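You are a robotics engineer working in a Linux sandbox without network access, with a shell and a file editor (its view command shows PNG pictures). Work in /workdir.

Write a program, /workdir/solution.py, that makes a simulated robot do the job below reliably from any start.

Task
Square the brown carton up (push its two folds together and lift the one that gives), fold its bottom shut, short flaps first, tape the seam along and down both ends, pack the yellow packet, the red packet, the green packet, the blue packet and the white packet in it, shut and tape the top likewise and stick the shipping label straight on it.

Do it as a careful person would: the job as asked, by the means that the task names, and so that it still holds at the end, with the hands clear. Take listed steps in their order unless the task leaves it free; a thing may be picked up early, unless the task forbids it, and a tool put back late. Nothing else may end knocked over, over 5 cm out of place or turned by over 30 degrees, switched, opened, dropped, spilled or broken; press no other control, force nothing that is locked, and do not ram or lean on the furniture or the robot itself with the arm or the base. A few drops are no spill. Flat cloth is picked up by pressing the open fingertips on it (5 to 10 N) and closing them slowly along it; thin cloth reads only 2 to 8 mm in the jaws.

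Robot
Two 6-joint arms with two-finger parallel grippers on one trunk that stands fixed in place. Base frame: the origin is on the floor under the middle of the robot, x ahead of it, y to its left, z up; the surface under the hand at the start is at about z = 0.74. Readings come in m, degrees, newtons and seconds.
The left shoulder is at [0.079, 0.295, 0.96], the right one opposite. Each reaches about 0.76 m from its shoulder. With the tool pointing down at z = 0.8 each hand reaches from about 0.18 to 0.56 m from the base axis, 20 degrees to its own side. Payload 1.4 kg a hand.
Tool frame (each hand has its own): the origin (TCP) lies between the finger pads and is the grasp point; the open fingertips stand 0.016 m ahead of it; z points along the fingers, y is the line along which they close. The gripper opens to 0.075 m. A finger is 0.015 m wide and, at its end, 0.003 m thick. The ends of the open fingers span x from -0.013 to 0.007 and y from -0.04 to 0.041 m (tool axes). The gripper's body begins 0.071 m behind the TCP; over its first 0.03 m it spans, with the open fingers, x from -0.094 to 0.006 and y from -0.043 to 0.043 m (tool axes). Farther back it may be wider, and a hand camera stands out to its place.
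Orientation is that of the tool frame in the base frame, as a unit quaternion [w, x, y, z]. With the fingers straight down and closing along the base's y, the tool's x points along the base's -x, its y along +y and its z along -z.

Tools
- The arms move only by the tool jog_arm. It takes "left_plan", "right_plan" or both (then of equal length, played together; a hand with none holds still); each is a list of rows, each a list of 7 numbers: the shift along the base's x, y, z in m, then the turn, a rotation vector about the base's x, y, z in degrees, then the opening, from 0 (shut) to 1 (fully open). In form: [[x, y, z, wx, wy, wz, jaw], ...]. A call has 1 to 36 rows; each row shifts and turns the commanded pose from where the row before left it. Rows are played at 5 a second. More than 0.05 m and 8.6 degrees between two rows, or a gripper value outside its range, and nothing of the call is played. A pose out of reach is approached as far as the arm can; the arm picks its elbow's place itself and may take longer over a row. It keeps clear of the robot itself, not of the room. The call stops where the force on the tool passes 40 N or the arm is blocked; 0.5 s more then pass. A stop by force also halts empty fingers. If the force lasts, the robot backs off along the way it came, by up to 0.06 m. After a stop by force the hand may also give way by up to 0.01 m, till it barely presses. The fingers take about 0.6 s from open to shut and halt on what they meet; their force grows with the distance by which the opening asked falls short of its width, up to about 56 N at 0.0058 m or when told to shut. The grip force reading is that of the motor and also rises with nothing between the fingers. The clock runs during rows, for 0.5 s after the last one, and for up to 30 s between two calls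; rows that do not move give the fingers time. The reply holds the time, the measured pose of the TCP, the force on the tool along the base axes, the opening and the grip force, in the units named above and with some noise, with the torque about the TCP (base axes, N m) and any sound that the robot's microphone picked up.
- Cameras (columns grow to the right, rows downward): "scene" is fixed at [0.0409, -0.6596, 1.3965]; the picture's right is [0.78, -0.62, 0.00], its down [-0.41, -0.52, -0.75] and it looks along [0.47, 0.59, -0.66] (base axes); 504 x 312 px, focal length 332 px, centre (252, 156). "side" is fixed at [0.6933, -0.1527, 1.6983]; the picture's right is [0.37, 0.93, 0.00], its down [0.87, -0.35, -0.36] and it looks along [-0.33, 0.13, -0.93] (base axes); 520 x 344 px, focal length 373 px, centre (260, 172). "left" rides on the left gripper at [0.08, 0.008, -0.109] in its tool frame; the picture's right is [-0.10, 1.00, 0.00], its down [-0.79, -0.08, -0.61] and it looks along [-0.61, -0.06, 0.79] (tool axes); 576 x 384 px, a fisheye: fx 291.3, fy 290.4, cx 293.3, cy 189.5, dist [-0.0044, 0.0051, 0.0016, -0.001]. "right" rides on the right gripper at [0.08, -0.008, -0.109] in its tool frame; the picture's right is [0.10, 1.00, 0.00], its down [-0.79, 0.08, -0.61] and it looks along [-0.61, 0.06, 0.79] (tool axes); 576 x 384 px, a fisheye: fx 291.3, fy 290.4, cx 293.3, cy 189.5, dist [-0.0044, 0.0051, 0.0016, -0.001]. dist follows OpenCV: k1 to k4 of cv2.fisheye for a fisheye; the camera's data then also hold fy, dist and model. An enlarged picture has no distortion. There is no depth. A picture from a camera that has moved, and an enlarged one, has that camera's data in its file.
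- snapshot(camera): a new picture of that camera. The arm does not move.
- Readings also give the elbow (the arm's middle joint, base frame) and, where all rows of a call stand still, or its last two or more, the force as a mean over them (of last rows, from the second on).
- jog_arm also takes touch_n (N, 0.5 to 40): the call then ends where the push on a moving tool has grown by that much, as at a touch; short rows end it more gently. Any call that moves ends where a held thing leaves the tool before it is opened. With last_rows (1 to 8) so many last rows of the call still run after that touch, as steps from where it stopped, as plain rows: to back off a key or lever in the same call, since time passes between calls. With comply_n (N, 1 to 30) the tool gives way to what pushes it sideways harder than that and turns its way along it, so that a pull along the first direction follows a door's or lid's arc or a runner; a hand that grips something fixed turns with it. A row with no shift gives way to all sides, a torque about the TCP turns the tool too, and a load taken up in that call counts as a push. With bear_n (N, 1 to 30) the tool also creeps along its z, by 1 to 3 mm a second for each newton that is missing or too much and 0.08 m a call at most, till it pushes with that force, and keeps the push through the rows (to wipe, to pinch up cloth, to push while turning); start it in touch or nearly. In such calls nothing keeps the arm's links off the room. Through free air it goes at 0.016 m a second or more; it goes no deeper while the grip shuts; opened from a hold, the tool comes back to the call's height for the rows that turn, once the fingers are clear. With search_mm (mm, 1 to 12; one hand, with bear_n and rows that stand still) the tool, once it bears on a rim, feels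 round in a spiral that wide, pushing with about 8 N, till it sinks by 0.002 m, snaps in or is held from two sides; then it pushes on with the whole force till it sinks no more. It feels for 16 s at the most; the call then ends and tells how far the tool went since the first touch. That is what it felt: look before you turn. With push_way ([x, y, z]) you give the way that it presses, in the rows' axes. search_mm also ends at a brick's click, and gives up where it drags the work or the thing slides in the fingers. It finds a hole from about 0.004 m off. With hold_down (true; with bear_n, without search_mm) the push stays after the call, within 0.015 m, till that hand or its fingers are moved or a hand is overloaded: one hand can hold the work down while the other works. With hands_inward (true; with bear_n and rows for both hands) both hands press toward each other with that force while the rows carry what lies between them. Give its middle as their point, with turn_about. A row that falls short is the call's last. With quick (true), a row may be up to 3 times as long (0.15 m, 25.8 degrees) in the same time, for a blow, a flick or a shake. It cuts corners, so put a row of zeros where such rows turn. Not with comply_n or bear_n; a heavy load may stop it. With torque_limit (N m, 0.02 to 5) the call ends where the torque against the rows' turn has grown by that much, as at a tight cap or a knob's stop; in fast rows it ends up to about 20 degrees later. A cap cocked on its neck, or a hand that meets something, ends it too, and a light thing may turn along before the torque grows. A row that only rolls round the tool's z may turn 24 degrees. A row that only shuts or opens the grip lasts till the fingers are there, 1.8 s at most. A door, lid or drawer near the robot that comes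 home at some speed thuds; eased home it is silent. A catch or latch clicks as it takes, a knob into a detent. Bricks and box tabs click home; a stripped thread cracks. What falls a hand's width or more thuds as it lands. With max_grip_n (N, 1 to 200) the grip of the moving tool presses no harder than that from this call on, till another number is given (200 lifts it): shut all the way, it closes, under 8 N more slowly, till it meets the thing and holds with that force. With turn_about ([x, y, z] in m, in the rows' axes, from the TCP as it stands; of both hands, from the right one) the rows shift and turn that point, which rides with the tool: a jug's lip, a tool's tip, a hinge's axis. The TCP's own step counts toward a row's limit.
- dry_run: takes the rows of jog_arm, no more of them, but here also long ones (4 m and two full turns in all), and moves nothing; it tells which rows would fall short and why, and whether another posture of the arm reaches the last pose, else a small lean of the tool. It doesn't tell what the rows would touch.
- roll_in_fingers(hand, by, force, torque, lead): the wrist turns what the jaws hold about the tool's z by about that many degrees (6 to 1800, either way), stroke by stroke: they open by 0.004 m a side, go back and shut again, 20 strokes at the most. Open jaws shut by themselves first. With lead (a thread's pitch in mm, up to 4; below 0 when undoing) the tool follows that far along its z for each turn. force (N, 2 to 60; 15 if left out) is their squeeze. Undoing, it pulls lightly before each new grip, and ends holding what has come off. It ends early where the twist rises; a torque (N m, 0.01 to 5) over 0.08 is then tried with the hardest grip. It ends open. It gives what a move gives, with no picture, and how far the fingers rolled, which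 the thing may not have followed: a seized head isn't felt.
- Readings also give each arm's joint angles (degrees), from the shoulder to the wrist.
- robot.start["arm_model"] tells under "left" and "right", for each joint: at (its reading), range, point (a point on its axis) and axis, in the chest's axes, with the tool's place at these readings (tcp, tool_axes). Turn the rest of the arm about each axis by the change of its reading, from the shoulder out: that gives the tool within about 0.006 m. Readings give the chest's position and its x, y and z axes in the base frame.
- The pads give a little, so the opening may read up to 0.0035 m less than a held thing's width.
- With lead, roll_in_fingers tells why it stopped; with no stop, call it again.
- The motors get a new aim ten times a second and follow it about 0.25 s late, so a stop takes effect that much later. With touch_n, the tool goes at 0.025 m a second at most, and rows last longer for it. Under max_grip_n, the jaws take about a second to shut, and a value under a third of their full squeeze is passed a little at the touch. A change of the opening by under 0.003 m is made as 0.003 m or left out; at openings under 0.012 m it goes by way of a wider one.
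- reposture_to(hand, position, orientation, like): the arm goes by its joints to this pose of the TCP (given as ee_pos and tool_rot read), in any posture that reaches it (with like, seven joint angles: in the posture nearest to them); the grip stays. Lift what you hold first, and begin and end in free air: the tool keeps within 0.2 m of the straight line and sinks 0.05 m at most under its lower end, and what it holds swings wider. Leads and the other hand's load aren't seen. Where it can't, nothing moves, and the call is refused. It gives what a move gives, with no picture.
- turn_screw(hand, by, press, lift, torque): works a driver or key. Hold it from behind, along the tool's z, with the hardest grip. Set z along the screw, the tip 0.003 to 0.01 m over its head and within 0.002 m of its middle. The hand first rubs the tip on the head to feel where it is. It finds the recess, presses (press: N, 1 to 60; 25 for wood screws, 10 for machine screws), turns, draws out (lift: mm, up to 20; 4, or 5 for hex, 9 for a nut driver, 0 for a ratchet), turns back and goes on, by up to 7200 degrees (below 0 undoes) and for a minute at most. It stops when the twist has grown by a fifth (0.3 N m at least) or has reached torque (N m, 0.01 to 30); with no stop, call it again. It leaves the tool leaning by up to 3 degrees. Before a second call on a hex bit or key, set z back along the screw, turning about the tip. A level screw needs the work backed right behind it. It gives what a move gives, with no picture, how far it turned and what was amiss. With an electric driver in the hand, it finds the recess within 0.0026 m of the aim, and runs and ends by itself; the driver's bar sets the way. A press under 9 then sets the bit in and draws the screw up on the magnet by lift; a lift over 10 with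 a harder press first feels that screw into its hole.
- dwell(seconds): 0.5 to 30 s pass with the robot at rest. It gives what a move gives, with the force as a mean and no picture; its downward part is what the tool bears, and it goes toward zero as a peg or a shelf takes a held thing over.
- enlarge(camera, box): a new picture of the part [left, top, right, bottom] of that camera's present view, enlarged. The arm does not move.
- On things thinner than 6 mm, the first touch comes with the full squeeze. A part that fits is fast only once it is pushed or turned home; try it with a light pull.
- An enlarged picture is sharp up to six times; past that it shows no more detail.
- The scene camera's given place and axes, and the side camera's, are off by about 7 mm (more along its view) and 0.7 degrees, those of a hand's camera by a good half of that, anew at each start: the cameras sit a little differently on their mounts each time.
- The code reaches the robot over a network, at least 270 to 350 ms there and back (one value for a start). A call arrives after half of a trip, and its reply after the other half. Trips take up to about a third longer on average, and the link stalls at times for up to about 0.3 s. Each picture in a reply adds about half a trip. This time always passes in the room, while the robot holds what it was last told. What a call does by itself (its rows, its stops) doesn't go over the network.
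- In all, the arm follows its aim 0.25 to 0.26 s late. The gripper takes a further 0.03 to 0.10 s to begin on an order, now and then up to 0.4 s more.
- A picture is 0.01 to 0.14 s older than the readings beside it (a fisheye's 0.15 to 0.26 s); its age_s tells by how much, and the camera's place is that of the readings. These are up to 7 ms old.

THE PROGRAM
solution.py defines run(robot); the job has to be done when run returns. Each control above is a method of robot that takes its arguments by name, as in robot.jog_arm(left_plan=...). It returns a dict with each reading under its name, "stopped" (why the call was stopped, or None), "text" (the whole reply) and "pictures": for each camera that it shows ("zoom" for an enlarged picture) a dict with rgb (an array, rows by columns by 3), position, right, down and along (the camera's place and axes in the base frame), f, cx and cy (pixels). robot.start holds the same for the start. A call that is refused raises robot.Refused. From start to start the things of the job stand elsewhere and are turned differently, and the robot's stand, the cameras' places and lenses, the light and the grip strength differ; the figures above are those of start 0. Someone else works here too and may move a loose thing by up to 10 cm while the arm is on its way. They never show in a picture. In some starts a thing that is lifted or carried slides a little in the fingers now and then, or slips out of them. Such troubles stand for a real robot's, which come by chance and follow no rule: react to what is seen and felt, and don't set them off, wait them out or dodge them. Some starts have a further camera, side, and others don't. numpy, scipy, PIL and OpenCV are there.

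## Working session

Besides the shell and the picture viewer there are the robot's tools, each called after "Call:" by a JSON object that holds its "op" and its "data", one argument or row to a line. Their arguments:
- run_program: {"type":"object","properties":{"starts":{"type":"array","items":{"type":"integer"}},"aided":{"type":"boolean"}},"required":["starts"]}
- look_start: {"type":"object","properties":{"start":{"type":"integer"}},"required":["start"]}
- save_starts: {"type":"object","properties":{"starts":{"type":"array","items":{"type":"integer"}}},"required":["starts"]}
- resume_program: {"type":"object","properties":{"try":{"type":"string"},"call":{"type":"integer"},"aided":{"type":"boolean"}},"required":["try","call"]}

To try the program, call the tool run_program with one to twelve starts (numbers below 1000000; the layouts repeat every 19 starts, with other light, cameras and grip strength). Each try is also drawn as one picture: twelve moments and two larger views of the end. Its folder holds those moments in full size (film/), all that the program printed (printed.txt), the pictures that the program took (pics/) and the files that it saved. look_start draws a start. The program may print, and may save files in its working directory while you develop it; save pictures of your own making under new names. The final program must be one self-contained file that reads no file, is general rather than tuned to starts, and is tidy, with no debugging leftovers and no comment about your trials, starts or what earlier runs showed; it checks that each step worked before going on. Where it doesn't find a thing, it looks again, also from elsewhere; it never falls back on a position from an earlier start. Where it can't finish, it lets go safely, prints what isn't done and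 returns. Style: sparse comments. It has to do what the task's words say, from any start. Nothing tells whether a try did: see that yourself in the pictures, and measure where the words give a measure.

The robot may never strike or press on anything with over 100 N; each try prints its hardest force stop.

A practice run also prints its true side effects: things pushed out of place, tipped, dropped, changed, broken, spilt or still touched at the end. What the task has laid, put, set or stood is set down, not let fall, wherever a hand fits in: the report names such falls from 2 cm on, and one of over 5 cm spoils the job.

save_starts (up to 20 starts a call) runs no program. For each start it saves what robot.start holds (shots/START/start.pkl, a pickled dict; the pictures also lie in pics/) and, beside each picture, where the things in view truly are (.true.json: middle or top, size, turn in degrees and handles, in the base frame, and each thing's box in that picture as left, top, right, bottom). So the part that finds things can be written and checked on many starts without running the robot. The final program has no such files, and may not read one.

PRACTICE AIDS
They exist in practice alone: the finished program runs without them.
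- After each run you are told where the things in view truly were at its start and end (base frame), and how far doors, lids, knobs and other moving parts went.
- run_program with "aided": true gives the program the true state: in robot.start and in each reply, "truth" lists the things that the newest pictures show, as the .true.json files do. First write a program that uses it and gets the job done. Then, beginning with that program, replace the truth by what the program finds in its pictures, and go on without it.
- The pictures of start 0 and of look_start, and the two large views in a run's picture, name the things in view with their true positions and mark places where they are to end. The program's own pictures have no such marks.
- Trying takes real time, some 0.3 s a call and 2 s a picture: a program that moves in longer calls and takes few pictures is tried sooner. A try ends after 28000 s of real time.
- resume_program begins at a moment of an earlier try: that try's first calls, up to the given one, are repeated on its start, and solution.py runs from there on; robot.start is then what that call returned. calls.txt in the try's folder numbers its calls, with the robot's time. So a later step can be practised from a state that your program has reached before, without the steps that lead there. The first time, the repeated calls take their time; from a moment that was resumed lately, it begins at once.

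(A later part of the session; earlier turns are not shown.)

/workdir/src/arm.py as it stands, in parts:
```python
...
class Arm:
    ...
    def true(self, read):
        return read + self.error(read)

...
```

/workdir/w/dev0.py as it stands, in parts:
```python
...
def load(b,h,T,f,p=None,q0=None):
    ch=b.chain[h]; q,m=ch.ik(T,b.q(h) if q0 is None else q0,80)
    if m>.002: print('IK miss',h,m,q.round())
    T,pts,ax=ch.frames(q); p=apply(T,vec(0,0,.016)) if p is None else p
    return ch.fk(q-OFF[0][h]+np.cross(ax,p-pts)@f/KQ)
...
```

Call:
{"op": "resume_program", "data": {
  "try": "092_start5",
  "call": 403,
  "aided": true
}}

```text
start 5: the program ran to its end; ended at 1385 s after 235 calls; force stops 0; side effects: white packet was let fall 4 cm into its place; picture: runs/094_start5/film.png
truly, at the start (base frame, m): brown carton middle [0.415, -0.193, 0.742], turned -93.0 degrees; yellow packet middle [0.315, 0.009, 0.757], turned 111.0 degrees; brown carton inside top [0.371, -0.191, 0.828], turned -93.0 degrees; red packet middle [0.354, 0.14, 0.757], turned 165.0 degrees; green packet middle [0.471, 0.009, 0.757], turned 63.0 degrees; blue packet middle [0.453, 0.129, 0.757], turned -85.0 degrees; white packet middle [0.639, -0.169, 0.757], turned -111.0 degrees; shipping label middle [0.706, 0.071, 0.815], turned -119.0 degrees; brown carton left bottom flap middle [0.327, -0.153, 0.749], turned to 0.0 degrees (shut 90.0, open 0.0); brown carton front bottom flap middle [0.321, -0.188, 0.742], turned to 0.0 degrees (shut 90.0, open 0.0); brown carton left wall middle [0.417, -0.158, 0.749], turned to 2.0 degrees (shut 90.0, open 0.0); brown carton back bottom flap middle [0.312, -0.357, 0.752], turned to 0.0 degrees (shut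 90.0, open 0.0); brown carton left top flap middle [0.507, -0.163, 0.749], turned to 0.0 degrees (shut 90.0, open 0.0); brown carton back wall middle [0.405, -0.363, 0.752], turned to 178.0 degrees (shut 90.0, open 0.0); brown carton front top flap middle [0.509, -0.199, 0.742], turned to 0.0 degrees (shut 90.0, open 0.0); brown carton back top flap middle [0.499, -0.368, 0.752], turned to 0.0 degrees (shut 90.0, open 0.0)
truly, at the end (base frame, m): brown carton middle [0.52, -0.115, 0.792], turned -41.0 degrees; brown carton inside top [0.463, -0.181, 0.748], turned -41.0 degrees; white packet middle [0.311, 0.134, 0.757], turned -38.0 degrees; shipping label middle [0.446, -0.214, 0.845], turned -129.0 degrees; red tape gun middle [0.535, -0.597, 0.769], turned 3.0 degrees; brown carton right wall middle [0.558, -0.263, 0.792], turned to 87.9 degrees (shut 90.0, open 0.0); guide bush middle [0.543, 0.46, 0.749], turned -90.0 degrees; plunger middle [0.543, 0.53, 0.786], turned -90.0 degrees; brown carton back wall middle [0.411, -0.25, 0.792], turned to 92.1 degrees (shut 90.0, open 0.0); black pommel middle [0.543, 0.398, 0.754], turned 180.0 degrees; brown carton right top flap middle [0.524, -0.235, 0.839], turned to 89.8 degrees (shut 90.0, open 0.0); brown carton back top flap middle [0.439, -0.217, 0.843], turned to 90.1 degrees (shut 90.0, open 0.0); flattened raw cake middle [0.629, -0.918, 0.643]; brown carton back bottom flap middle [0.439, -0.217, 0.742], turned to 90.0 degrees (shut 90.0, open 0.0); guide bush middle [0.623, 0.46, 0.749], turned -90.0 degrees; plunger middle [0.623, 0.53, 0.786], turned -90.0 degrees
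truly, parts that move: brown carton left bottom flap turns from 90 (shut) to 0 (open) degrees: 0 at the start, 0 to 89.8 on the way, 89.7 at the end; brown carton front bottom flap turns from 90 (shut) to 0 (open) degrees: 0 at the start, 0 to 90.1 on the way, 90 at the end; brown carton left wall turns from 90 (shut) to 0 (open) degrees: 2 at the start, 2 to 87.9 on the way, 87.9 at the end; brown carton back bottom flap turns from 90 (shut) to 0 (open) degrees: 0 at the start, 0 to 90.1 on the way, 90 at the end; brown carton left top flap turns from 90 (shut) to 0 (open) degrees: 0 at the start, 0 to 109.6 on the way, 89.8 at the end; brown carton back wall turns from 90 (shut) to 0 (open) degrees: 178 at the start, 92.1 to 178 on the way, 92.1 at the end; brown carton front top flap turns from 90 (shut) to 0 (open) degrees: 0 at the start, -10.3 to 90 on the way, 89.9 at the end; brown carton back top flap turns from 90 (shut) to 0 (open) degrees: 0 at the start, 0 to 90.3 on the way, 90.1 at the end
```

```bash
cd /workdir; ./lc . . 130 170
```

```text
state /workdir/states/5/985.4.pkl 992.7
 #405 l[ 0.335 -0.09 0.944] e[ 0 3 -2] 1° F[-1 -1 4] 
 #408 r[ 0.278 -0.285 1.029] e[-1 -3 -1] 1° F[-1 -3 2] 
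 #409 fit True q0.80 (0.446 -0.177 -40 sh0 SF e0 n0 f0) err[ 4 -1 1] dyaw0.7
 #411 r[ 0.56 -0.31 0.914] e[ 4 -7 0] 2° F[-12 3 -4] 
 #413 l[ 0.304 -0.095 0.917] e[ 0 -5 4] 2° F[-4 6 -1] 
 #415 l[ 0.376 -0.152 0.819] e[ 13 -15 12] 5° F[-2 2 4] r[ 0.49 -0.25 0.818] e[-4 4 5] 3° F[1 1 4] lT=110 rT=122 
 #417 l[ 0.362 -0.141 0.953] e[ 1 -3 -1] 0° F[ 6 -8 1] r[ 0.497 -0.259 0.95 ] e[-1 -5 -4] 1° F[ 0 1 -2] lT=58 rT=64 
 #419 l[ 0.335 -0.171 0.988] e[-2 1 -5] 2° F[ 3 -8 2] lT=58 rT=64 
 #422 r[ 0.479 -0.258 1.008] e[ 3 -2 -2] 1° F[8 0 4] lT=58 rT=64 
 #423 fit True q0.78 (0.441 -0.177 -41 sh0 SF e70 n0 f0) err[0 0 1] dyaw0.0 lT=58 rT=64
 #425 l[ 0.272 -0.142 0.926] e[-3 5 -5] 2° F[0 0 3] lT=58 rT=64 
 #427 r[ 0.465 -0.203 0.961] e[ 2 -6 -2] 2° F[-10 2 -3] lT=58 rT=64 
 #429 r[ 0.419 -0.108 0.839] e[-3 -1 7] 2° F[-2 0 7] lT=94 rT=97
 #431 l[ 0.321 -0.184 0.898] e[-1 3 -1] 1° F[-4 7 1] lT=94 rT=97
 #433 l[ 0.322 -0.187 0.899] e[1 1 1] 0° F[-2 2 2] lT=94 rT=97
 #435 l[ 0.347 -0.159 0.886] e[1 1 2] 2° F[-1 -2 4] bT=40 lT=94 rT=97
 #437 r[ 0.445 -0.116 0.858] e[ 4 -1 0] 2° F[-7 0 0] bT=40 lT=84 rT=89
 #439 r[ 0.508 -0.189 0.836] e[-5 -3 4] 1° F[-2 -2 4] bT=40 lT=84 rT=94 
 #441 l[ 0.362 -0.147 0.865] e[5 1 7] 5° F[-7 4 10] tilt89 bT=67 fT=-10 lT=88 rT=96 
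 #443 r[ 0.519 -0.188 0.884] e[ 6 -2 -5] 1° F[ 0 1 -2] tilt89 bT=67 fT=-10 lT=88 rT=89 
 #445 r[ 0.473 -0.256 0.869] e[-2 -4 1] 1° F[-1 1 3] tilt89 bT=67 fT=-10 lT=88 rT=89 
 #447 l[ 0.354 -0.151 0.867] e[0 0 1] 0° F[ 3 -4 -6] bT=62 lT=87 rT=89 
 #449 l[ 0.331 -0.106 0.888] e[ 0 -3 3] 1° F[ 2 -2 -4] bT=62 lT=87 rT=89 
 #451 r[ 0.479 -0.255 0.845] e[ 5 9 11] 5° F[2 2 9] bT=88 lT=90 rT=90 
 #453 l[ 0.33 -0.057 0.983] e[ 2 -2 -2] 1° F[ 1 -1 -4] bT=88 lT=90 rT=90 
 #454 fit True q0.89 (0.455 -0.179 -42 sh0 SF e90 n90 f0) err[ 6 -3 1] dyaw0.3 bT=89 lT=90 rT=90
 #456 l[ 0.411 -0.028 0.946] e[ 0 -4 3] 2° F[-5 4 -2] bT=90 lT=90 rT=90 
 #458 l[ 0.444 -0.055 0.893] e[-5 2 -1] 1° F[-6 5 0] bT=90 lT=90 rT=90 
 #460 l[ 0.446 -0.057 0.895] e[-2 0 0] 0° F[-3 1 1] bT=90 lT=90 rT=90 
 #462 l[ 0.427 -0.081 0.883] e[1 1 0] 1° F[ 3 -5 1] bT=90 fT=42 lT=90 rT=90 
 #464 l[ 0.426 -0.082 0.882] e[0 0 0] 0° F[ 1 -2 -3] bT=90 fT=33 lT=90 rT=90 
 #466 l[ 0.377 -0.079 0.913] e[ 2 -5 0] 1° F[ 2 -7 -1] bT=90 fT=33 lT=90 rT=90 
 #468 l[ 0.425 -0.095 0.94 ] e[ 7 -2 5] 3° F[-6 8 -3] bT=90 fT=33 lT=90 rT=90 
 #470 l[ 0.39 -0.119 0.841] e[ 17 -17 22] 6° F[-2 2 19] bT=90 fT=89 lT=90 rT=90 
 #472 r[ 0.514 -0.273 0.912] e[ 5 -5 -2] 2° F[-10 3 -1] bT=90 fT=89 lT=90 rT=90 
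 #475 r[ 0.422 -0.318 0.889] e[-2 -2 -5] 1° F[ 4 -5 -2] bT=90 fT=90 lT=90 rT=90 
 #476 fit True q0.68 (0.452 -0.176 -44 sh0 SF e90 n90 f90) err[ 1 -1 1] dyaw-0.6 bT=90 fT=90 lT=90 rT=90
 now (0.452 -0.176 -44 sh0 SF e90 n90 f90) err[ 1 -1 1] dyaw-0.6 bT=90 fT=90 lT=90 rT=90 
== step 15 taping the top call 479 t1126
 #481 r[ 0.484 -0.641 0.848] e[ 4 -4 2] 1° F[-8 8 -1] bT=90 fT=90 lT=90 rT=90 
 #482 see gun True [ 0.508 -0.603] err[2 0 0] dyaw0.2
 #484 r[ 0.481 -0.636 0.794] e[-1 0 3] 1° F[0 0 2] bT=90 fT=90 lT=90 rT=90 
 #486 r[ 0.483 -0.638 0.748] e[ 1 -2 1] 0° F[-6 6 3] bT=90 fT=90 lT=90 rT=90 
 #488 r[ 0.482 -0.638 0.746] e[ 0 -2 0] 1° F[-10 10 1] bT=90 fT=90 lT=90 rT=90 
 #490 r[ 0.485 -0.642 0.768] e[ -6 -8 -14] 4° F[ 6 -5 -7] bT=90 fT=90 lT=90 rT=90 
 #492 r[ 0.627 -0.317 1.051] e[ -2 -5 -15] 5° F[ 4 -2 -1] bT=90 fT=90 lT=90 rT=90 
 sight droop -0.7 shift [-2.5 0. -0. ]
 #496 r[ 0.6 -0.286 1.04 ] e[ -1 -3 -16] 3° F[ 1 0 -9] bT=90 fT=90 lT=90 rT=90 
 roller right end [rip, rip] a142 w0 z14 lean-3 side-0 yaw1 F[ 1. 1. -9.] tq[ 0.09 -0.02 0.05] o0.0218
 #498 r[ 0.483 -0.178 1.036] e[ 3 -4 2] 1° F[ 6 -1 4] bT=90 fT=90 lT=90 rT=90 
 roller right half [rip, rip, rip, rip] a-9 w-3 z9 lean-0 side-0 yaw1 F[5. 4. 4.] tq[-0.12 0.18 0.07] o0.0218
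 #500 l[ 0.378 -0.11 0.876] e[ 2 -3 0] 1° F[ 6 -7 0] bT=90 fT=90 lT=90 
 #502 l[ 0.472 -0.101 0.881] e[1 2 0] 2° F[1 0 0] bT=90 fT=90 lT=90 
 #504 l[ 0.464 -0.099 0.841] e[ -7 -12 23] 6° F[-3 2 14] bT=90 fT=90 lT=90 
 sight droop -0.5 shift [-2.2 0. -0. ]
 #508 r[0.283 0.012 0.992] e[ -3 -5 -21] 4° F[-1 -6 -4] bT=90 fT=90 lT=90 rT=90 
 roller left half [rip, rip, rip, rip, rip] a-140 w-5 z1 lean48 side1 yaw1 F[ 4. -6. -4.] tq[-0.12 0.24 0.05] o0.0218
 >> 1194s ['heard: rip, rip, snap, rip']
 #510 r[0.298 0.004 0.935] e[-10 9 -15] 7° F[-4 2 2] bT=90 fT=90 lT=90 rT=90 
 roller left end [rip, rip, snap, rip] a-122 w-5 z-55 lean49 side1 yaw-2 F[-5. -1. 2.] tq[-0.2 0.96 0. ] o0.0218
 >> 1200s ['heard: snap, rip, snap']
 #512 r[ 0.3 -0.002 0.979] e[ -3 -5 -17] 3° F[ 2 -1 -9] bT=90 fT=90 lT=90 rT=90 
 roller cut [snap, rip, snap] a-166 w1 z-40 lean31 side-1 yaw1 F[ 2. 1. -9.] tq[0.12 0.22 0.06] o0.0218
 #514 r[ 0.565 -0.257 1.089] e[ -1 -6 -12] 3° F[-9 2 -7] bT=90 fT=90 lT=90 rT=90 
 roller away [] a109 w-1 z62 lean2 side-1 yaw-1 F[-8. -4. -7.] tq[ 0.07 -0.09 -0.06] o0.0218
 #516 l[ 0.482 -0.084 0.887] e[ 2 -1 -3] 1° F[-2 0 -4] bT=90 fT=90 lT=90 rT=90 
 #518 r[ 0.483 -0.641 0.812] e[-5 -6 -5] 3° F[-7 9 -3] bT=90 fT=90 lT=90 rT=90 
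 #520 r[ 0.481 -0.638 0.778] e[-7 -3 -5] 3° F[-1 1 -1] bT=90 fT=90 lT=90 rT=90 
 #522 r[ 0.482 -0.64 0.753] e[-6 -5 -5] 2° F[0 0 0] bT=90 fT=90 lT=90 rT=90 
 #524 r[ 0.478 -0.642 0.746] e[ 0 -4 0] 1° F[-9 11 2] bT=90 fT=90 lT=90 rT=90 
 #526 r[ 0.478 -0.642 0.746] e[ 0 -4 0] 1° F[0 0 0] bT=90 fT=90 lT=90 rT=90 
 #528 r[ 0.481 -0.644 0.83 ] e[ 3 -6 -6] 1° F[ 0 -1 -3] bT=90 fT=90 lT=90 rT=90 
 #530 l[ 0.434 -0.056 0.903] e[-1 1 -4] 2° F[10 -4 0] bT=90 fT=90 lT=90 rT=90 
 #533 r[ 0.462 -0.229 1.002] e[ 2 -6 -6] 1° F[ 6 -3 1] bT=90 fT=90 lT=90 rT=90
 #534 fit True q0.86 (0.470 -0.185 -41 sh0 SF e90 n90 f90) err[ 3 -2 1] dyaw0.5 bT=90 fT=90 lT=90 rT=90
 on_top tape 1.00
 now (0.470 -0.185 -41 sh0 SF e90 n90 f90) err[ 3 -2 1] dyaw0.5 bT=90 fT=90 lT=90 rT=90 
== step 16 sticking the label on call 537 t1239
 #539 r[ 0.272 -0.471 0.98 ] e[ 2 -1 -4] 1° F[ 5 -4 3] bT=90 fT=90 lT=90 rT=90 
 #541 l[0.608 0.103 0.892] e[-4 0 -2] 1° F[-5 1 -3] bT=90 fT=90 lT=90 rT=90 
 #544 l[0.661 0.119 0.915] e[-1 2 1] 1° F[-11 4 -4] bT=90 fT=90 lT=90 rT=90
 #545 see label False 
 #545 see label False 
 #547 l[0.571 0.107 1.018] e[ 2 -2 -2] 1° F[ 4 -3 0] bT=90 fT=90 lT=90 rT=90 
 #550 l[0.604 0.043 0.939] e[-3 -1 -5] 2° F[ 4 -3 -1] bT=90 fT=90 lT=90 rT=90 
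 #551 see label True [0.701 0.07 ] err[-5 -1 0] dyaw-0.1
 #553 l[0.616 0.119 0.812] e[-2 2 -8] 3° F[-4 1 4] bT=90 fT=90 lT=90 
 #555 l[0.67 0.087 0.818] e[ 0 -1 6] 1° F[-5 4 5] bT=90 fT=90 lT=90 rT=90
 #557 l[0.67 0.088 0.814] e[0 0 3] 1° F[2 0 1] bT=90 fT=90 lT=90 rT=90
 #559 l[0.663 0.091 0.903] e[ 1 -1 2] 1° F[ 7 -2 -5] bT=90 fT=90 lT=90 rT=90 
 #561 l[ 0.424 -0.201 0.936] e[3 0 6] 2° F[-2 5 -1] bT=90 fT=90 lT=90 rT=90 
 #563 l[ 0.416 -0.194 0.859] e[0 2 0] 1° F[0 1 4] bT=90 fT=90 lT=90 rT=90 
 #565 r[ 0.472 -0.25 0.884] e[ 1 -5 -2] 1° F[-11 -1 -2] bT=90 fT=90 lT=90 rT=90 
 #567 r[ 0.468 -0.25 0.861] e[-3 -6 0] 0° F[-1 -1 1] bT=90 fT=90 lT=90 rT=90 
 #569 r[ 0.47 -0.249 0.843] e[-4 -5 4] 1° F[-8 -1 7] bT=90 fT=90 lT=90 rT=90 
 #571 r[ 0.443 -0.225 0.856] e[ 2 -7 -5] 1° F[10 0 0] bT=90 fT=90 lT=90 rT=90 
 #573 r[ 0.439 -0.224 0.843] e[-7 -5 4] 1° F[-9 -2 6] bT=90 fT=90 lT=90 rT=90 
 #575 l[ 0.416 -0.195 0.857] e[ 0 2 -2] 1° F[ 1 0 -1] bT=90 fT=90 lT=90 rT=90 
 #577 l[ 0.388 -0.174 0.858] e[-1 0 -5] 1° F[ 3 -5 -4] bT=90 fT=90 lT=90 rT=90 
 #579 l[ 0.354 -0.148 0.912] e[ 1 -4 3] 1° F[ 2 -6 -3] bT=90 fT=90 lT=90 rT=90 
 #581 l[0.27 0.473 0.983] e[ 1 3 -1] 1° F[ 0 0 -2] bT=90 fT=90 lT=90 rT=90 
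 #583 r[ 0.408 -0.2 0.857] e[-2 -7 -4] 2° F[9 2 0] bT=90 fT=90 lT=90 rT=90 
 #585 r[ 0.411 -0.199 0.843] e[-4 -6 4] 1° F[-5 -2 8] bT=90 fT=90 lT=90 rT=90 
 #587 r[ 0.388 -0.215 0.858] e[-2 -5 -3] 1° F[7 2 0] bT=90 fT=90 lT=90 rT=90 
 #589 r[ 0.391 -0.214 0.844] e[-5 -5 4] 1° F[ 7 3 12] bT=90 fT=90 lT=90 rT=90 
 #591 r[ 0.428 -0.241 0.858] e[ 3 -3 -3] 1° F[-8 -1 0] bT=90 fT=90 lT=90 rT=90 
 #593 r[ 0.424 -0.242 0.843] e[-5 -4 4] 1° F[ 7 1 10] bT=90 fT=90 lT=90 rT=90 
 #595 r[ 0.46 -0.269 0.859] e[ 2 -2 -2] 1° F[-9 0 0] bT=90 fT=90 lT=90 rT=90 
 #597 r[ 0.457 -0.27 0.843] e[-5 -3 4] 1° F[1 1 9] bT=90 fT=90 lT=90 rT=90 
 #599 r[ 0.494 -0.232 0.859] e[ 3 -5 -2] 1° F[-12 -1 -2] bT=90 fT=90 lT=90 rT=90 
 #601 r[ 0.489 -0.232 0.843] e[-4 -4 4] 1° F[ 8 2 10] bT=90 fT=90 lT=90 rT=90 
 #603 r[ 0.46 -0.205 0.856] e[ 2 -7 -6] 1° F[11 2 0] bT=90 fT=90 lT=90 rT=90 
 #605 r[ 0.458 -0.205 0.842] e[-3 -6 4] 1° F[-8 -2 7] bT=90 fT=90 lT=90 rT=90 
 #607 r[ 0.423 -0.177 0.856] e[-1 -7 -5] 1° F[ 8 2 -1] bT=90 fT=90 lT=90 rT=90 
 #609 r[ 0.425 -0.176 0.843] e[-4 -6 4] 1° F[-5 -2 9] bT=90 fT=90 lT=90 rT=90 
 #611 r[ 0.428 -0.179 0.876] e[ 3 -3 -7] 1° F[ 0 1 -3] bT=90 fT=90 lT=90 rT=90 
 now (0.470 -0.185 -41 sh0 SF e90 n90 f90) err[ 4 -2 1] dyaw0.5 bT=90 fT=90 lT=90 rT=90 
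== step 17 putting the tape gun back call 614 t1358
 #616 r[ 0.475 -0.647 0.851] e[-1 -8 0] 1° F[-7 7 0] bT=90 rT=90 
 #617 see gun True [ 0.503 -0.609] err[ 0 -1 0] dyaw0.7
 #619 r[ 0.468 -0.648 0.796] e[-5 -2 0] 1° F[0 1 2] bT=90 rT=90 
 #621 r[ 0.471 -0.65 0.75 ] e[-2 -5 -1] 0° F[-1 0 2] rT=90 
 #623 r[ 0.472 -0.65 0.75 ] e[-1 -5 -1] 0° F[-9 11 3] rT=90 
 #625 r[ 0.475 -0.653 0.773] e[ -7 -10 -13] 3° F[ 0 0 -8] rT=90 
 #627 r[ 0.487 -0.612 0.778] e[-8 -2 -9] 2° F[ 8 -8 -4] bT=90 rT=90 
 #629 r[ 0.498 -0.616 0.772] e[ 2 -5 10] 1° F[-4 1 18] bT=90 rT=90 
 #631 r[ 0.496 -0.616 0.77 ] e[12 -7 19] 4° F[-5 2 25] bT=90 rT=90 
 #633 r[ 0.485 -0.616 0.752] e[ 2 -6 1] 1° F[-3 2 1] bT=90 rT=90 
 #635 r[ 0.486 -0.616 0.836] e[ 3 -6 -6] 1° F[ 0 0 -3] bT=90 rT=90 
```

View /workdir/runs/094_start5/film.png

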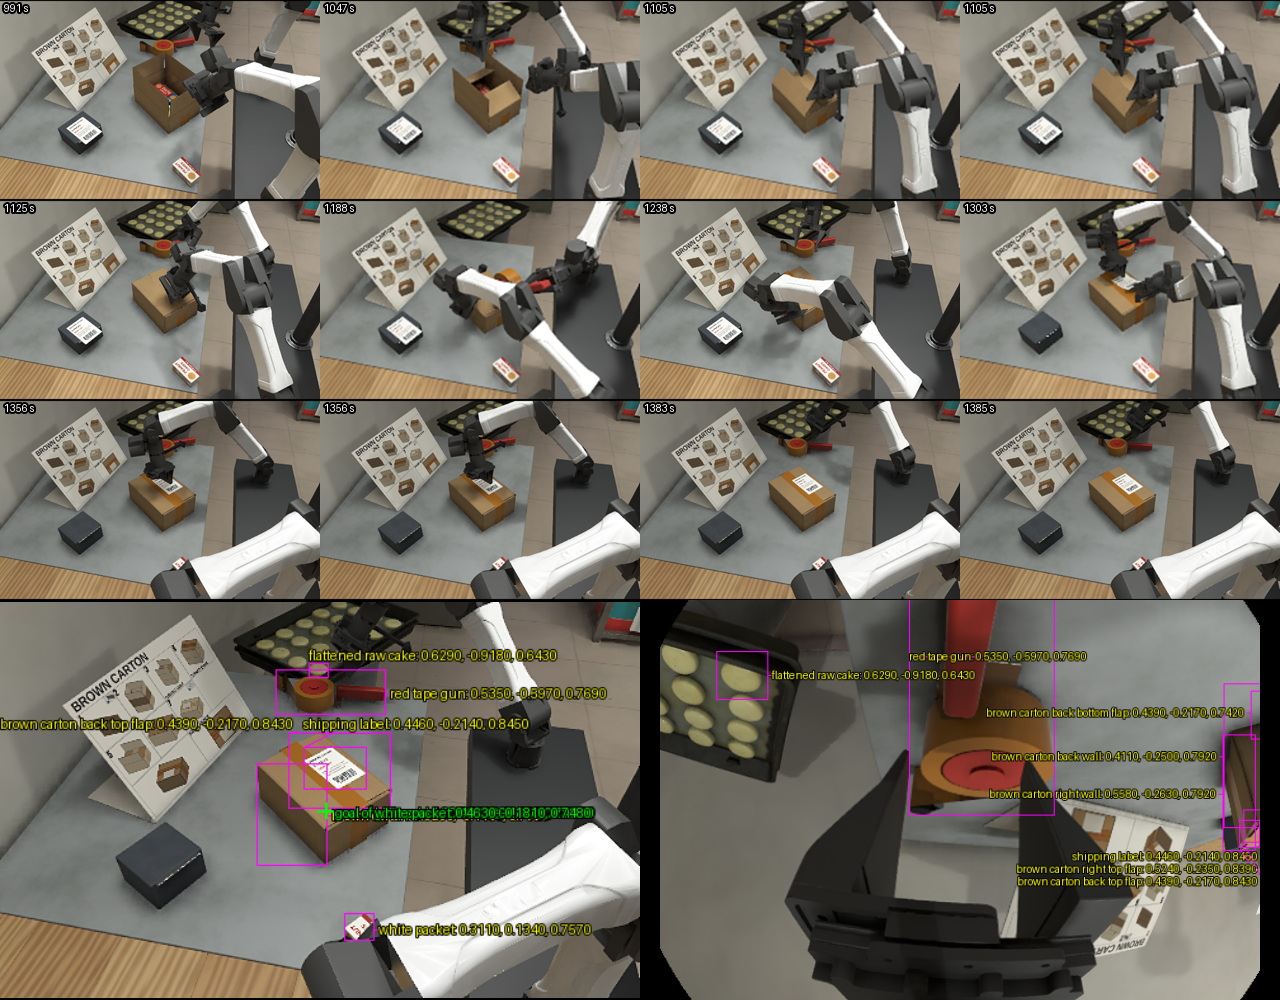

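```bash
cd /workdir; ./lc . 'step 17' 130 170 | tail -12; ls runs/094_start5/film | head -30; cat src/room.py
```

```text
 #617 see gun True [ 0.503 -0.609] err[ 0 -1 0] dyaw0.7
 #619 r[ 0.468 -0.648 0.796] e[-5 -2 0] 1° F[0 1 2] bT=90 rT=90 
 #621 r[ 0.471 -0.65 0.75 ] e[-2 -5 -1] 0° F[-1 0 2] rT=90 
 #623 r[ 0.472 -0.65 0.75 ] e[-1 -5 -1] 0° F[-9 11 3] rT=90 
 #625 r[ 0.475 -0.653 0.773] e[ -7 -10 -13] 3° F[ 0 0 -8] rT=90 
 #627 r[ 0.487 -0.612 0.778] e[-8 -2 -9] 2° F[ 8 -8 -4] bT=90 rT=90 
 #629 r[ 0.498 -0.616 0.772] e[ 2 -5 10] 1° F[-4 1 18] bT=90 rT=90 
 #631 r[ 0.496 -0.616 0.77 ] e[12 -7 19] 4° F[-5 2 25] bT=90 rT=90 
 #633 r[ 0.485 -0.616 0.752] e[ 2 -6 1] 1° F[-3 2 1] bT=90 rT=90 
 #635 r[ 0.486 -0.616 0.836] e[ 3 -6 -6] 1° F[ 0 0 -3] bT=90 rT=90 
 now (0.470 -0.185 -41 sh0 SF e90 n90 f90) err[ 5 -2 1] dyaw0.5 bT=90 rT=90 
== step 18 end call 638 t1385
00_991s.png
01_1047s.png
02_1105s.png
03_1105s.png
04_1125s.png
05_1188s.png
06_1238s.png
07_1303s.png
08_1356s.png
09_1356s.png
10_1383s.png
11_1385s.png
from sight import *

# ---------------------------------------------------------------- the room

UNEXPLORED = [Box(pose((0.65, 0, TABLE)), (1, 2, 0.2)), Box(pose((0.8, 0, 0.9)), (0.44, 2, 0.6))]
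RESTING = (PACKET, PACKET[[0, 2, 1]], PACKET[[1, 2, 0]])
FEEDER_IN_LABEL = pose((0, 0.026, -0.0375))
GOOD = 0.5


def step_in(profile, first, last):
    """The index from first to last at which a profile rises most."""
    return max(range(max(first, 3), min(last, len(profile) - 3)), key=lambda k: sum(profile[k:k + 3]) - sum(profile[k - 3:k]))


def shift_between(A, B):
    return norm((A - B)[:3, 3]) + 0.001 * abs(wrap(heading(A[:, 0]) - heading(B[:, 0]), 180))


def outline(box):
    return [apply(box.T, p) for p in block(2 * box.half + 0.01)]


class Room:
    """What stands where, as far as it has been seen."""

    def __init__(self, rig):
        self.rig, self.eyes = rig, Eyes(rig)
        self.rng = np.random.default_rng(1)
        self.where, self.size, self.carton = {}, {colour: PACKET for colour in COLOURS}, None
        self.guesses, self.views, self.missing = [], [], set()
        self.edge = self.right_edge = self.wood = None
        rig.things['unexplored'] = UNEXPLORED

    def parts(self, name, T):
        if name == 'gun':
            return [Box(T @ pose(middle), size) for middle, size in GUN_BOXES]
        if name == 'label':
            return [Box(T @ FEEDER_IN_LABEL, FEEDER), Box(T, (*LABEL, 0.002))]
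        return [Box(T, self.size[name])]

    def put(self, name, T):
        self.where[name], self.rig.things[name] = T, self.parts(name, T)

    def put_carton(self, carton):
        self.carton, self.rig.things['carton'] = carton, carton.boxes()

    def tour(self, spread=0):
        """Pictures of the whole table by both hands."""
        pictures = []
        for h in HANDS:
            self.rig.park(OTHER[h])
            for q in LOOKING_POSTURES + self.rng.uniform(-spread, spread, LOOKING_POSTURES.shape):
                self.rig.travel(h, q, STROKE, hold=2)
                pictures.append(self.eyes.take(h))
        return pictures

    def viewpoint(self, h, points, earlier=(), ignore=(), rise=(40, 88)):
        """A posture from which the camera has a free view of the points, unlike the earlier ones."""
        rig, arm, n, between = self.rig, self.rig.arm[h], 3000, self.rng.uniform
        middle = points.mean(0)
        radius = norm(points - middle).max()
        turn, up, tilt, roll = np.radians([between(0, 360, n), between(*rise, n), between(10, 26, n), between(0, 360, n)])
        way = np.stack([np.cos(turn) * np.cos(up), np.sin(turn) * np.cos(up), np.sin(up)], -1)
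        sight = np.stack([-np.sin(tilt), between(-0.25, 0.25, n), np.cos(tilt)], -1)
        R = tool(-way, np.stack([np.cos(roll), np.sin(roll), 0 * roll], -1)) @ np.swapaxes(tool(sight, X), 1, 2)
        eye = middle + way * (between(0.2, 0.33, (n, 1)) + 0.7 * radius)
        q, margin = arm.ik(pose(eye - R @ self.eyes.mount[h][:3, 3], R))
        keep = (margin > 6) & (np.abs(q[:, 4] - 90) < 65)
        q, eye, way, R = q[keep], eye[keep], way[keep], R[keep] @ self.eyes.mount[h][:3, :3]
        seen = self.eyes.bare[h].shows((points - eye[:, None]) @ R)
        cost = norm((q - rig.joints(h)) * (1.5, 1.5, 1, 0.7, 0.7, 0.5)) / 500 + 0.5 * norm(eye - middle)
        for picture in earlier:
            cost += 2 * np.maximum(way @ unit(picture.T[:3, 3] - middle) - 0.7, 0)
        best = np.argsort(cost - seen.mean(1))[:150]
        best = best[rig.clearance(h, q[best], jaw=STROKE) > 0.025][:40]
        require(len(best), f'the {h} hand finds no place to look from')
        rays = points[:, None] + (eye[best, None, None] - points[:, None]) * np.linspace(0.05, 0.95, 16)[:, None]
        rays = np.pad(rays, ((0, 0),) * 3 + ((0, 1),), constant_values=0.008)
        other = rig.arm[OTHER[h]].balls(rig.joints(OTHER[h]))
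        clear = (gap(rays, other) > 0) & (box_gap(rays, rig.boxes(('unexplored', *ignore))) > 0)
        return q[best[np.argmin(cost[best] - (seen[best] & clear).mean(1))]]

    def look(self, hands, points, **how):
        pictures = []
        for h in hands:
            self.rig.travel(h, self.viewpoint(h, points, pictures, **how), STROKE, hold=1)
            pictures.append(self.eyes.take(h))
            self.rig.idle.add(h)
        return pictures

    def clutter(self, but=()):
        """Polygons that may look like card."""
        boxes = [box for name, boxes in self.rig.things.items() if name not in ('carton', 'unexplored', *but) for box in boxes]
        return [traced(rectangle(0.1, 1.2, self.wood - 0.005, 1, TABLE), 10)] + [p for box in boxes for p in outline(box)]

    def survey(self, pictures):
        table, card = (fused(pictures, kind, TABLE) for kind in ('table', 'card'))
        row, column = (lambda x: round((x - SEARCH_CORNER[0]) / SEARCH_RES)), (lambda y: round((y - SEARCH_CORNER[1]) / SEARCH_RES))
        top = np.maximum(table, card)
        near = step_in(top[:, column(-0.5):column(0.3)].mean(1), row(0.1), row(0.36))
        right = step_in(top[near + 3:near + 70].mean(0), 0, column(-0.45))
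        wood = step_in((card - table)[near + 3:near + 110].mean(0), column(0.1), column(0.5))
        self.edge = SEARCH_CORNER[0] + near * SEARCH_RES
        self.right_edge, self.wood = SEARCH_CORNER[1] + vec(right, wood) * SEARCH_RES
        x, y, yaw = search(pictures, LEAFLET_SHAPE, TABLE, range(-15, 16, 3), 1,
                           lambda x, y: (abs(x - self.edge - 0.45) < 0.12) & (y < self.wood - 0.2))[0]
        self.rig.things['leaflet'] = [Box(placed(x, y, TABLE, yaw) @ pose((0.1, 0, 0.15), rot(Y, 12)), (0.12, 0.44, 0.33))]
        for name in ('gun', 'label', 'green', 'blue', 'red', 'yellow', 'white'):
            if not self.pick_out(name, pictures):
                self.hunt(name)
        x, y, yaw = search(pictures, FLAT_SHAPE, TABLE, range(-175, 0, 5), 1, lambda x, y: y < self.wood - 0.15)[0]
        self.put_carton(Carton(x, y, yaw, shear=FLAT_SHEAR))
        self.fit_carton(best_views(pictures, self.carton.shape(), 5), [self.carton])
        del self.rig.things['unexplored']

    def forms(self, name, tumbled):
        """(shape, height of its origin, size) for the ways in which a thing may lie."""
        if name in COLOURS:
            return ([(packet_shape(name, size), TABLE + size[2] / 2, size) for size in RESTING] if tumbled
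                    else [(packet_shape(name), TABLE + PACKET[2] / 2, PACKET)])
        return [(GUN_SHAPE, TABLE + 0.029, None) if name == 'gun' else (LABEL_SHAPE, TABLE + FEEDER[2], None)]

    def pick_out(self, name, pictures, near=None, tumbled=False):
        """Finds a thing in pictures, anywhere or where it was; True if it is there."""
        others = [T[:2, 3] for other, T in self.where.items() if other != name and other in self.rig.things]
        yaws = range(-140, -39, 10) if name == 'label' else range(0, 360, 10)

        def vacant(x, y):
            return np.all([x > self.edge] + [np.hypot(x - a, y - b) > 0.045 for a, b in others], 0)

        results = []
        for shape, z, size in self.forms(name, tumbled):
            z = z if tumbled or near is None else max(z, near[2, 3])

            def shape_at(v):
                return moved(shape, placed(v[0], v[1], z, v[2]))

            starts = (search(pictures, shape, z, yaws, 3, vacant) if near is None
                      else [vec(*near[:2, 3], heading(near[:, 0]))])
            for start in starts:
                views = best_views(pictures, shape_at(start), 4)
                if views:
                    v, quality = fit(views, shape_at, start, (0.006, 0.006, 4))
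                    results.append((quality, placed(v[0], v[1], z, v[2]), size))
                    if quality > 0.7:
                        break
        quality, T, size = max(results, key=lambda r: r[0], default=(0, None, None))
        if quality < GOOD:
            return False
        self.size[name] = size
        self.put(name, T)
        self.missing.discard(name)
        return True

    def again(self, name, pictures):
        """Finds a thing that has been seen before."""
        return any(self.pick_out(name, pictures, near, tumbled) for tumbled in (False, True)[:1 + (name in COLOURS)]
                   for near in (self.where[name], None))

    def check(self, h, name):
        """Makes sure of a thing's place with this hand's camera, from where it is or else from better places."""
        picture, before = self.eyes.take(h), self.where[name]
        if self.pick_out(name, [picture], before) and shift_between(before, self.where[name]) < 0.02:
            return True
        self.put(name, before)
        if not self.again(name, [picture] + self.look([h, h], circle(before[:3, 3], 0.12, 8), ignore=[name])):
            self.lose(name, before[:3, 3])
            raise Trouble(f'the {name} is not where it was')
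        return False

    def lose(self, name, near):
        self.where[name] = placed(*near[:2], TABLE, 0)
        self.rig.things[name] = [Box(self.where[name], (0.2, 0.2, 0.12))]
        self.missing.add(name)

    def hunt(self, name):
        """Looks for a thing round its last place and then all over the table."""
        places = [vec(self.edge + x, y, TABLE) for y in (0.2, -0.05, -0.4) for x in (0.1, 0.32)]
        if name in self.where:
            places = [self.where[name][:3, 3]] + sorted(places, key=lambda p: norm(p - self.where[name][:3, 3]))
        for place in places:
            h = 'left' if place[1] > -0.1 else 'right'
            self.rig.park(OTHER[h])
            pictures = self.look([h, h], circle(place, 0.12, 8), ignore=[name])
            if any(self.pick_out(name, pictures, None, tumbled) for tumbled in (False, True)[:1 + (name in COLOURS)]):
                return
        raise Trouble(f'the {name} is nowhere to be seen')

    def fit_carton(self, pictures, guesses, free=(), reach=0.0):
        """Fits the best of the guesses, tried within reach of where they stand; True if that matches."""
        names, clutter = ('x', 'y', 'yaw', *free), self.clutter()
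        windows = [Window(p, guesses[0].shape(), reach + 0.1, clutter) for p in pictures]
        span = np.arange(-reach, reach + 0.001, 0.03)
        guesses = [replace(c, x=c.x + dx, y=c.y + dy) for c in guesses for dx, dy in grid(span, span)]
        guess = max(guesses, key=lambda c: sum(w.score(shape) for shape in [c.shape()] for w in windows))

        def carton_at(v):
            carton = replace(guess, **dict(zip(names, map(float, v))))
            return replace(carton, shear=FLAT_SHEAR if carton.shear > 80 else max(carton.shear, -45))

        v, self.quality = fit(pictures, lambda v: carton_at(v).shape(), [getattr(guess, name) for name in names],
                              (0.012, 0.012, 4) + (8,) * len(free), clutter)
        if self.quality > GOOD:
            self.put_carton(carton_at(v))
        return self.quality > GOOD

    def see_carton(self, hands=HANDS, free=(), pictures=()):
        guesses, self.views, reach = self.guesses or [self.carton], list(pictures), 0
        for _ in range(3):
            self.views += self.look(hands, guesses[0].plates()[[0, 1, 3, 4, 6, 7, 9, 10], 2:].reshape(-1, 3), ignore=['carton'])
            if not self.fit_carton(self.views, guesses, free, reach):
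                reach += 0.12
            elif min(math.hypot(c.x - self.carton.x, c.y - self.carton.y) for c in guesses) > 0.05:
                guesses, reach = [self.carton] + guesses, 0
            else:
                if any(c.floored and not c.standing for c in guesses):
                    self.tell_way_up()
                self.guesses = []
                return self.carton
        raise Trouble('the carton is not as expected')

    def on_top(self, kind, z, across):
        """How much of a band along the carton's top shows this kind of surface in the last views."""
        points = apply(self.carton.at(z), grid(np.linspace(-0.11, 0.11, 23), np.linspace(-across, across, 5), [0]))
        votes = np.array([p.shows(points) * p.sample(evidence(p, kind), p.project(points)) for p in self.views]).sum(0)
        return (votes > 0).sum() / max((votes != 0).sum(), 1)

    def tell_way_up(self):
        """With one end shut the outline is much the same every way up, but the top is taped, plain or open."""
        seen = self.carton
        if self.on_top('tape', TABLE + 0.189, 0.01) > 0.4:
            carton = Carton(seen.x, seen.y, seen.yaw, standing=True, near=90, far=90, ends=90)
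        else:
            carton = Carton(seen.x, seen.y, seen.yaw, standing=self.on_top('lit', TABLE + 0.18, 0.05) < 0.55, floored=True)
        if carton != seen and not self.fit_carton(self.views, [carton]):
            self.put_carton(carton)
```

```bash
cd /workdir/runs/094_start5; ls pics | tail -16; tail -14 calls.txt | cut -c1-150; python3 - <<'E'
import json,glob
for f in glob.glob('/workdir/shots/5/pics/*true.json'):
    for t in json.load(open(f)):
        if isinstance(t,dict) and 'gun' in t['name']: print(f,t)
E
```

```text
680_side.json
680_side.png
682_side.json
682_side.png
684_side.json
684_side.png
686_side.json
686_side.png
688_side.json
688_side.png
690_side.json
690_side.png
691_side.json
691_side.png
692_scene.json
692_scene.png
625 1371.3 s snapshot
626 1373.6 s jog_arm
627 1373.9 s snapshot
628 1375.9 s jog_arm
629 1376.2 s snapshot
630 1377.6 s jog_arm
631 1377.9 s snapshot
632 1380.0 s jog_arm
633 1380.3 s snapshot
634 1382.1 s jog_arm
635 1382.4 s snapshot
636 1383.0 s snapshot
637 1383.5 s snapshot
638 1384.9 s dwell
```

```bash
cd /workdir/runs/094_start5/pics; python3 - <<'E'
import cv2,numpy as np
ims=[cv2.resize(cv2.imread('%d_side.png'%k)[60:260,0:200],None,fx=2,fy=2,interpolation=cv2.INTER_CUBIC) for k in (680,682,684,686,688)]
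cv2.imwrite('/workdir/m.png',np.hstack(ims))
E
grep -h 'see gun' /workdir/runs/08*_start5/log.txt | head -5; grep -h -i '"red tape gun"' -A12 /workdir/shots/5/pics/*side.true.json | tr -d ' \n' | cut -c1-300
```

```text
  #38 see gun True [ 0.529 -0.59 ] err[ 2 -2  0] dyaw0.6
  #43 see gun True [ 0.526 -0.59 ] err[-1 -2  0] dyaw0.4
  #183 see gun True [ 0.509 -0.599] err[1 1 0] dyaw0.8
  #183 see gun True [ 0.51  -0.599] err[2 1 0] dyaw0.9
  #183 see gun True [ 0.509 -0.599] err[1 1 0] dyaw0.8
```

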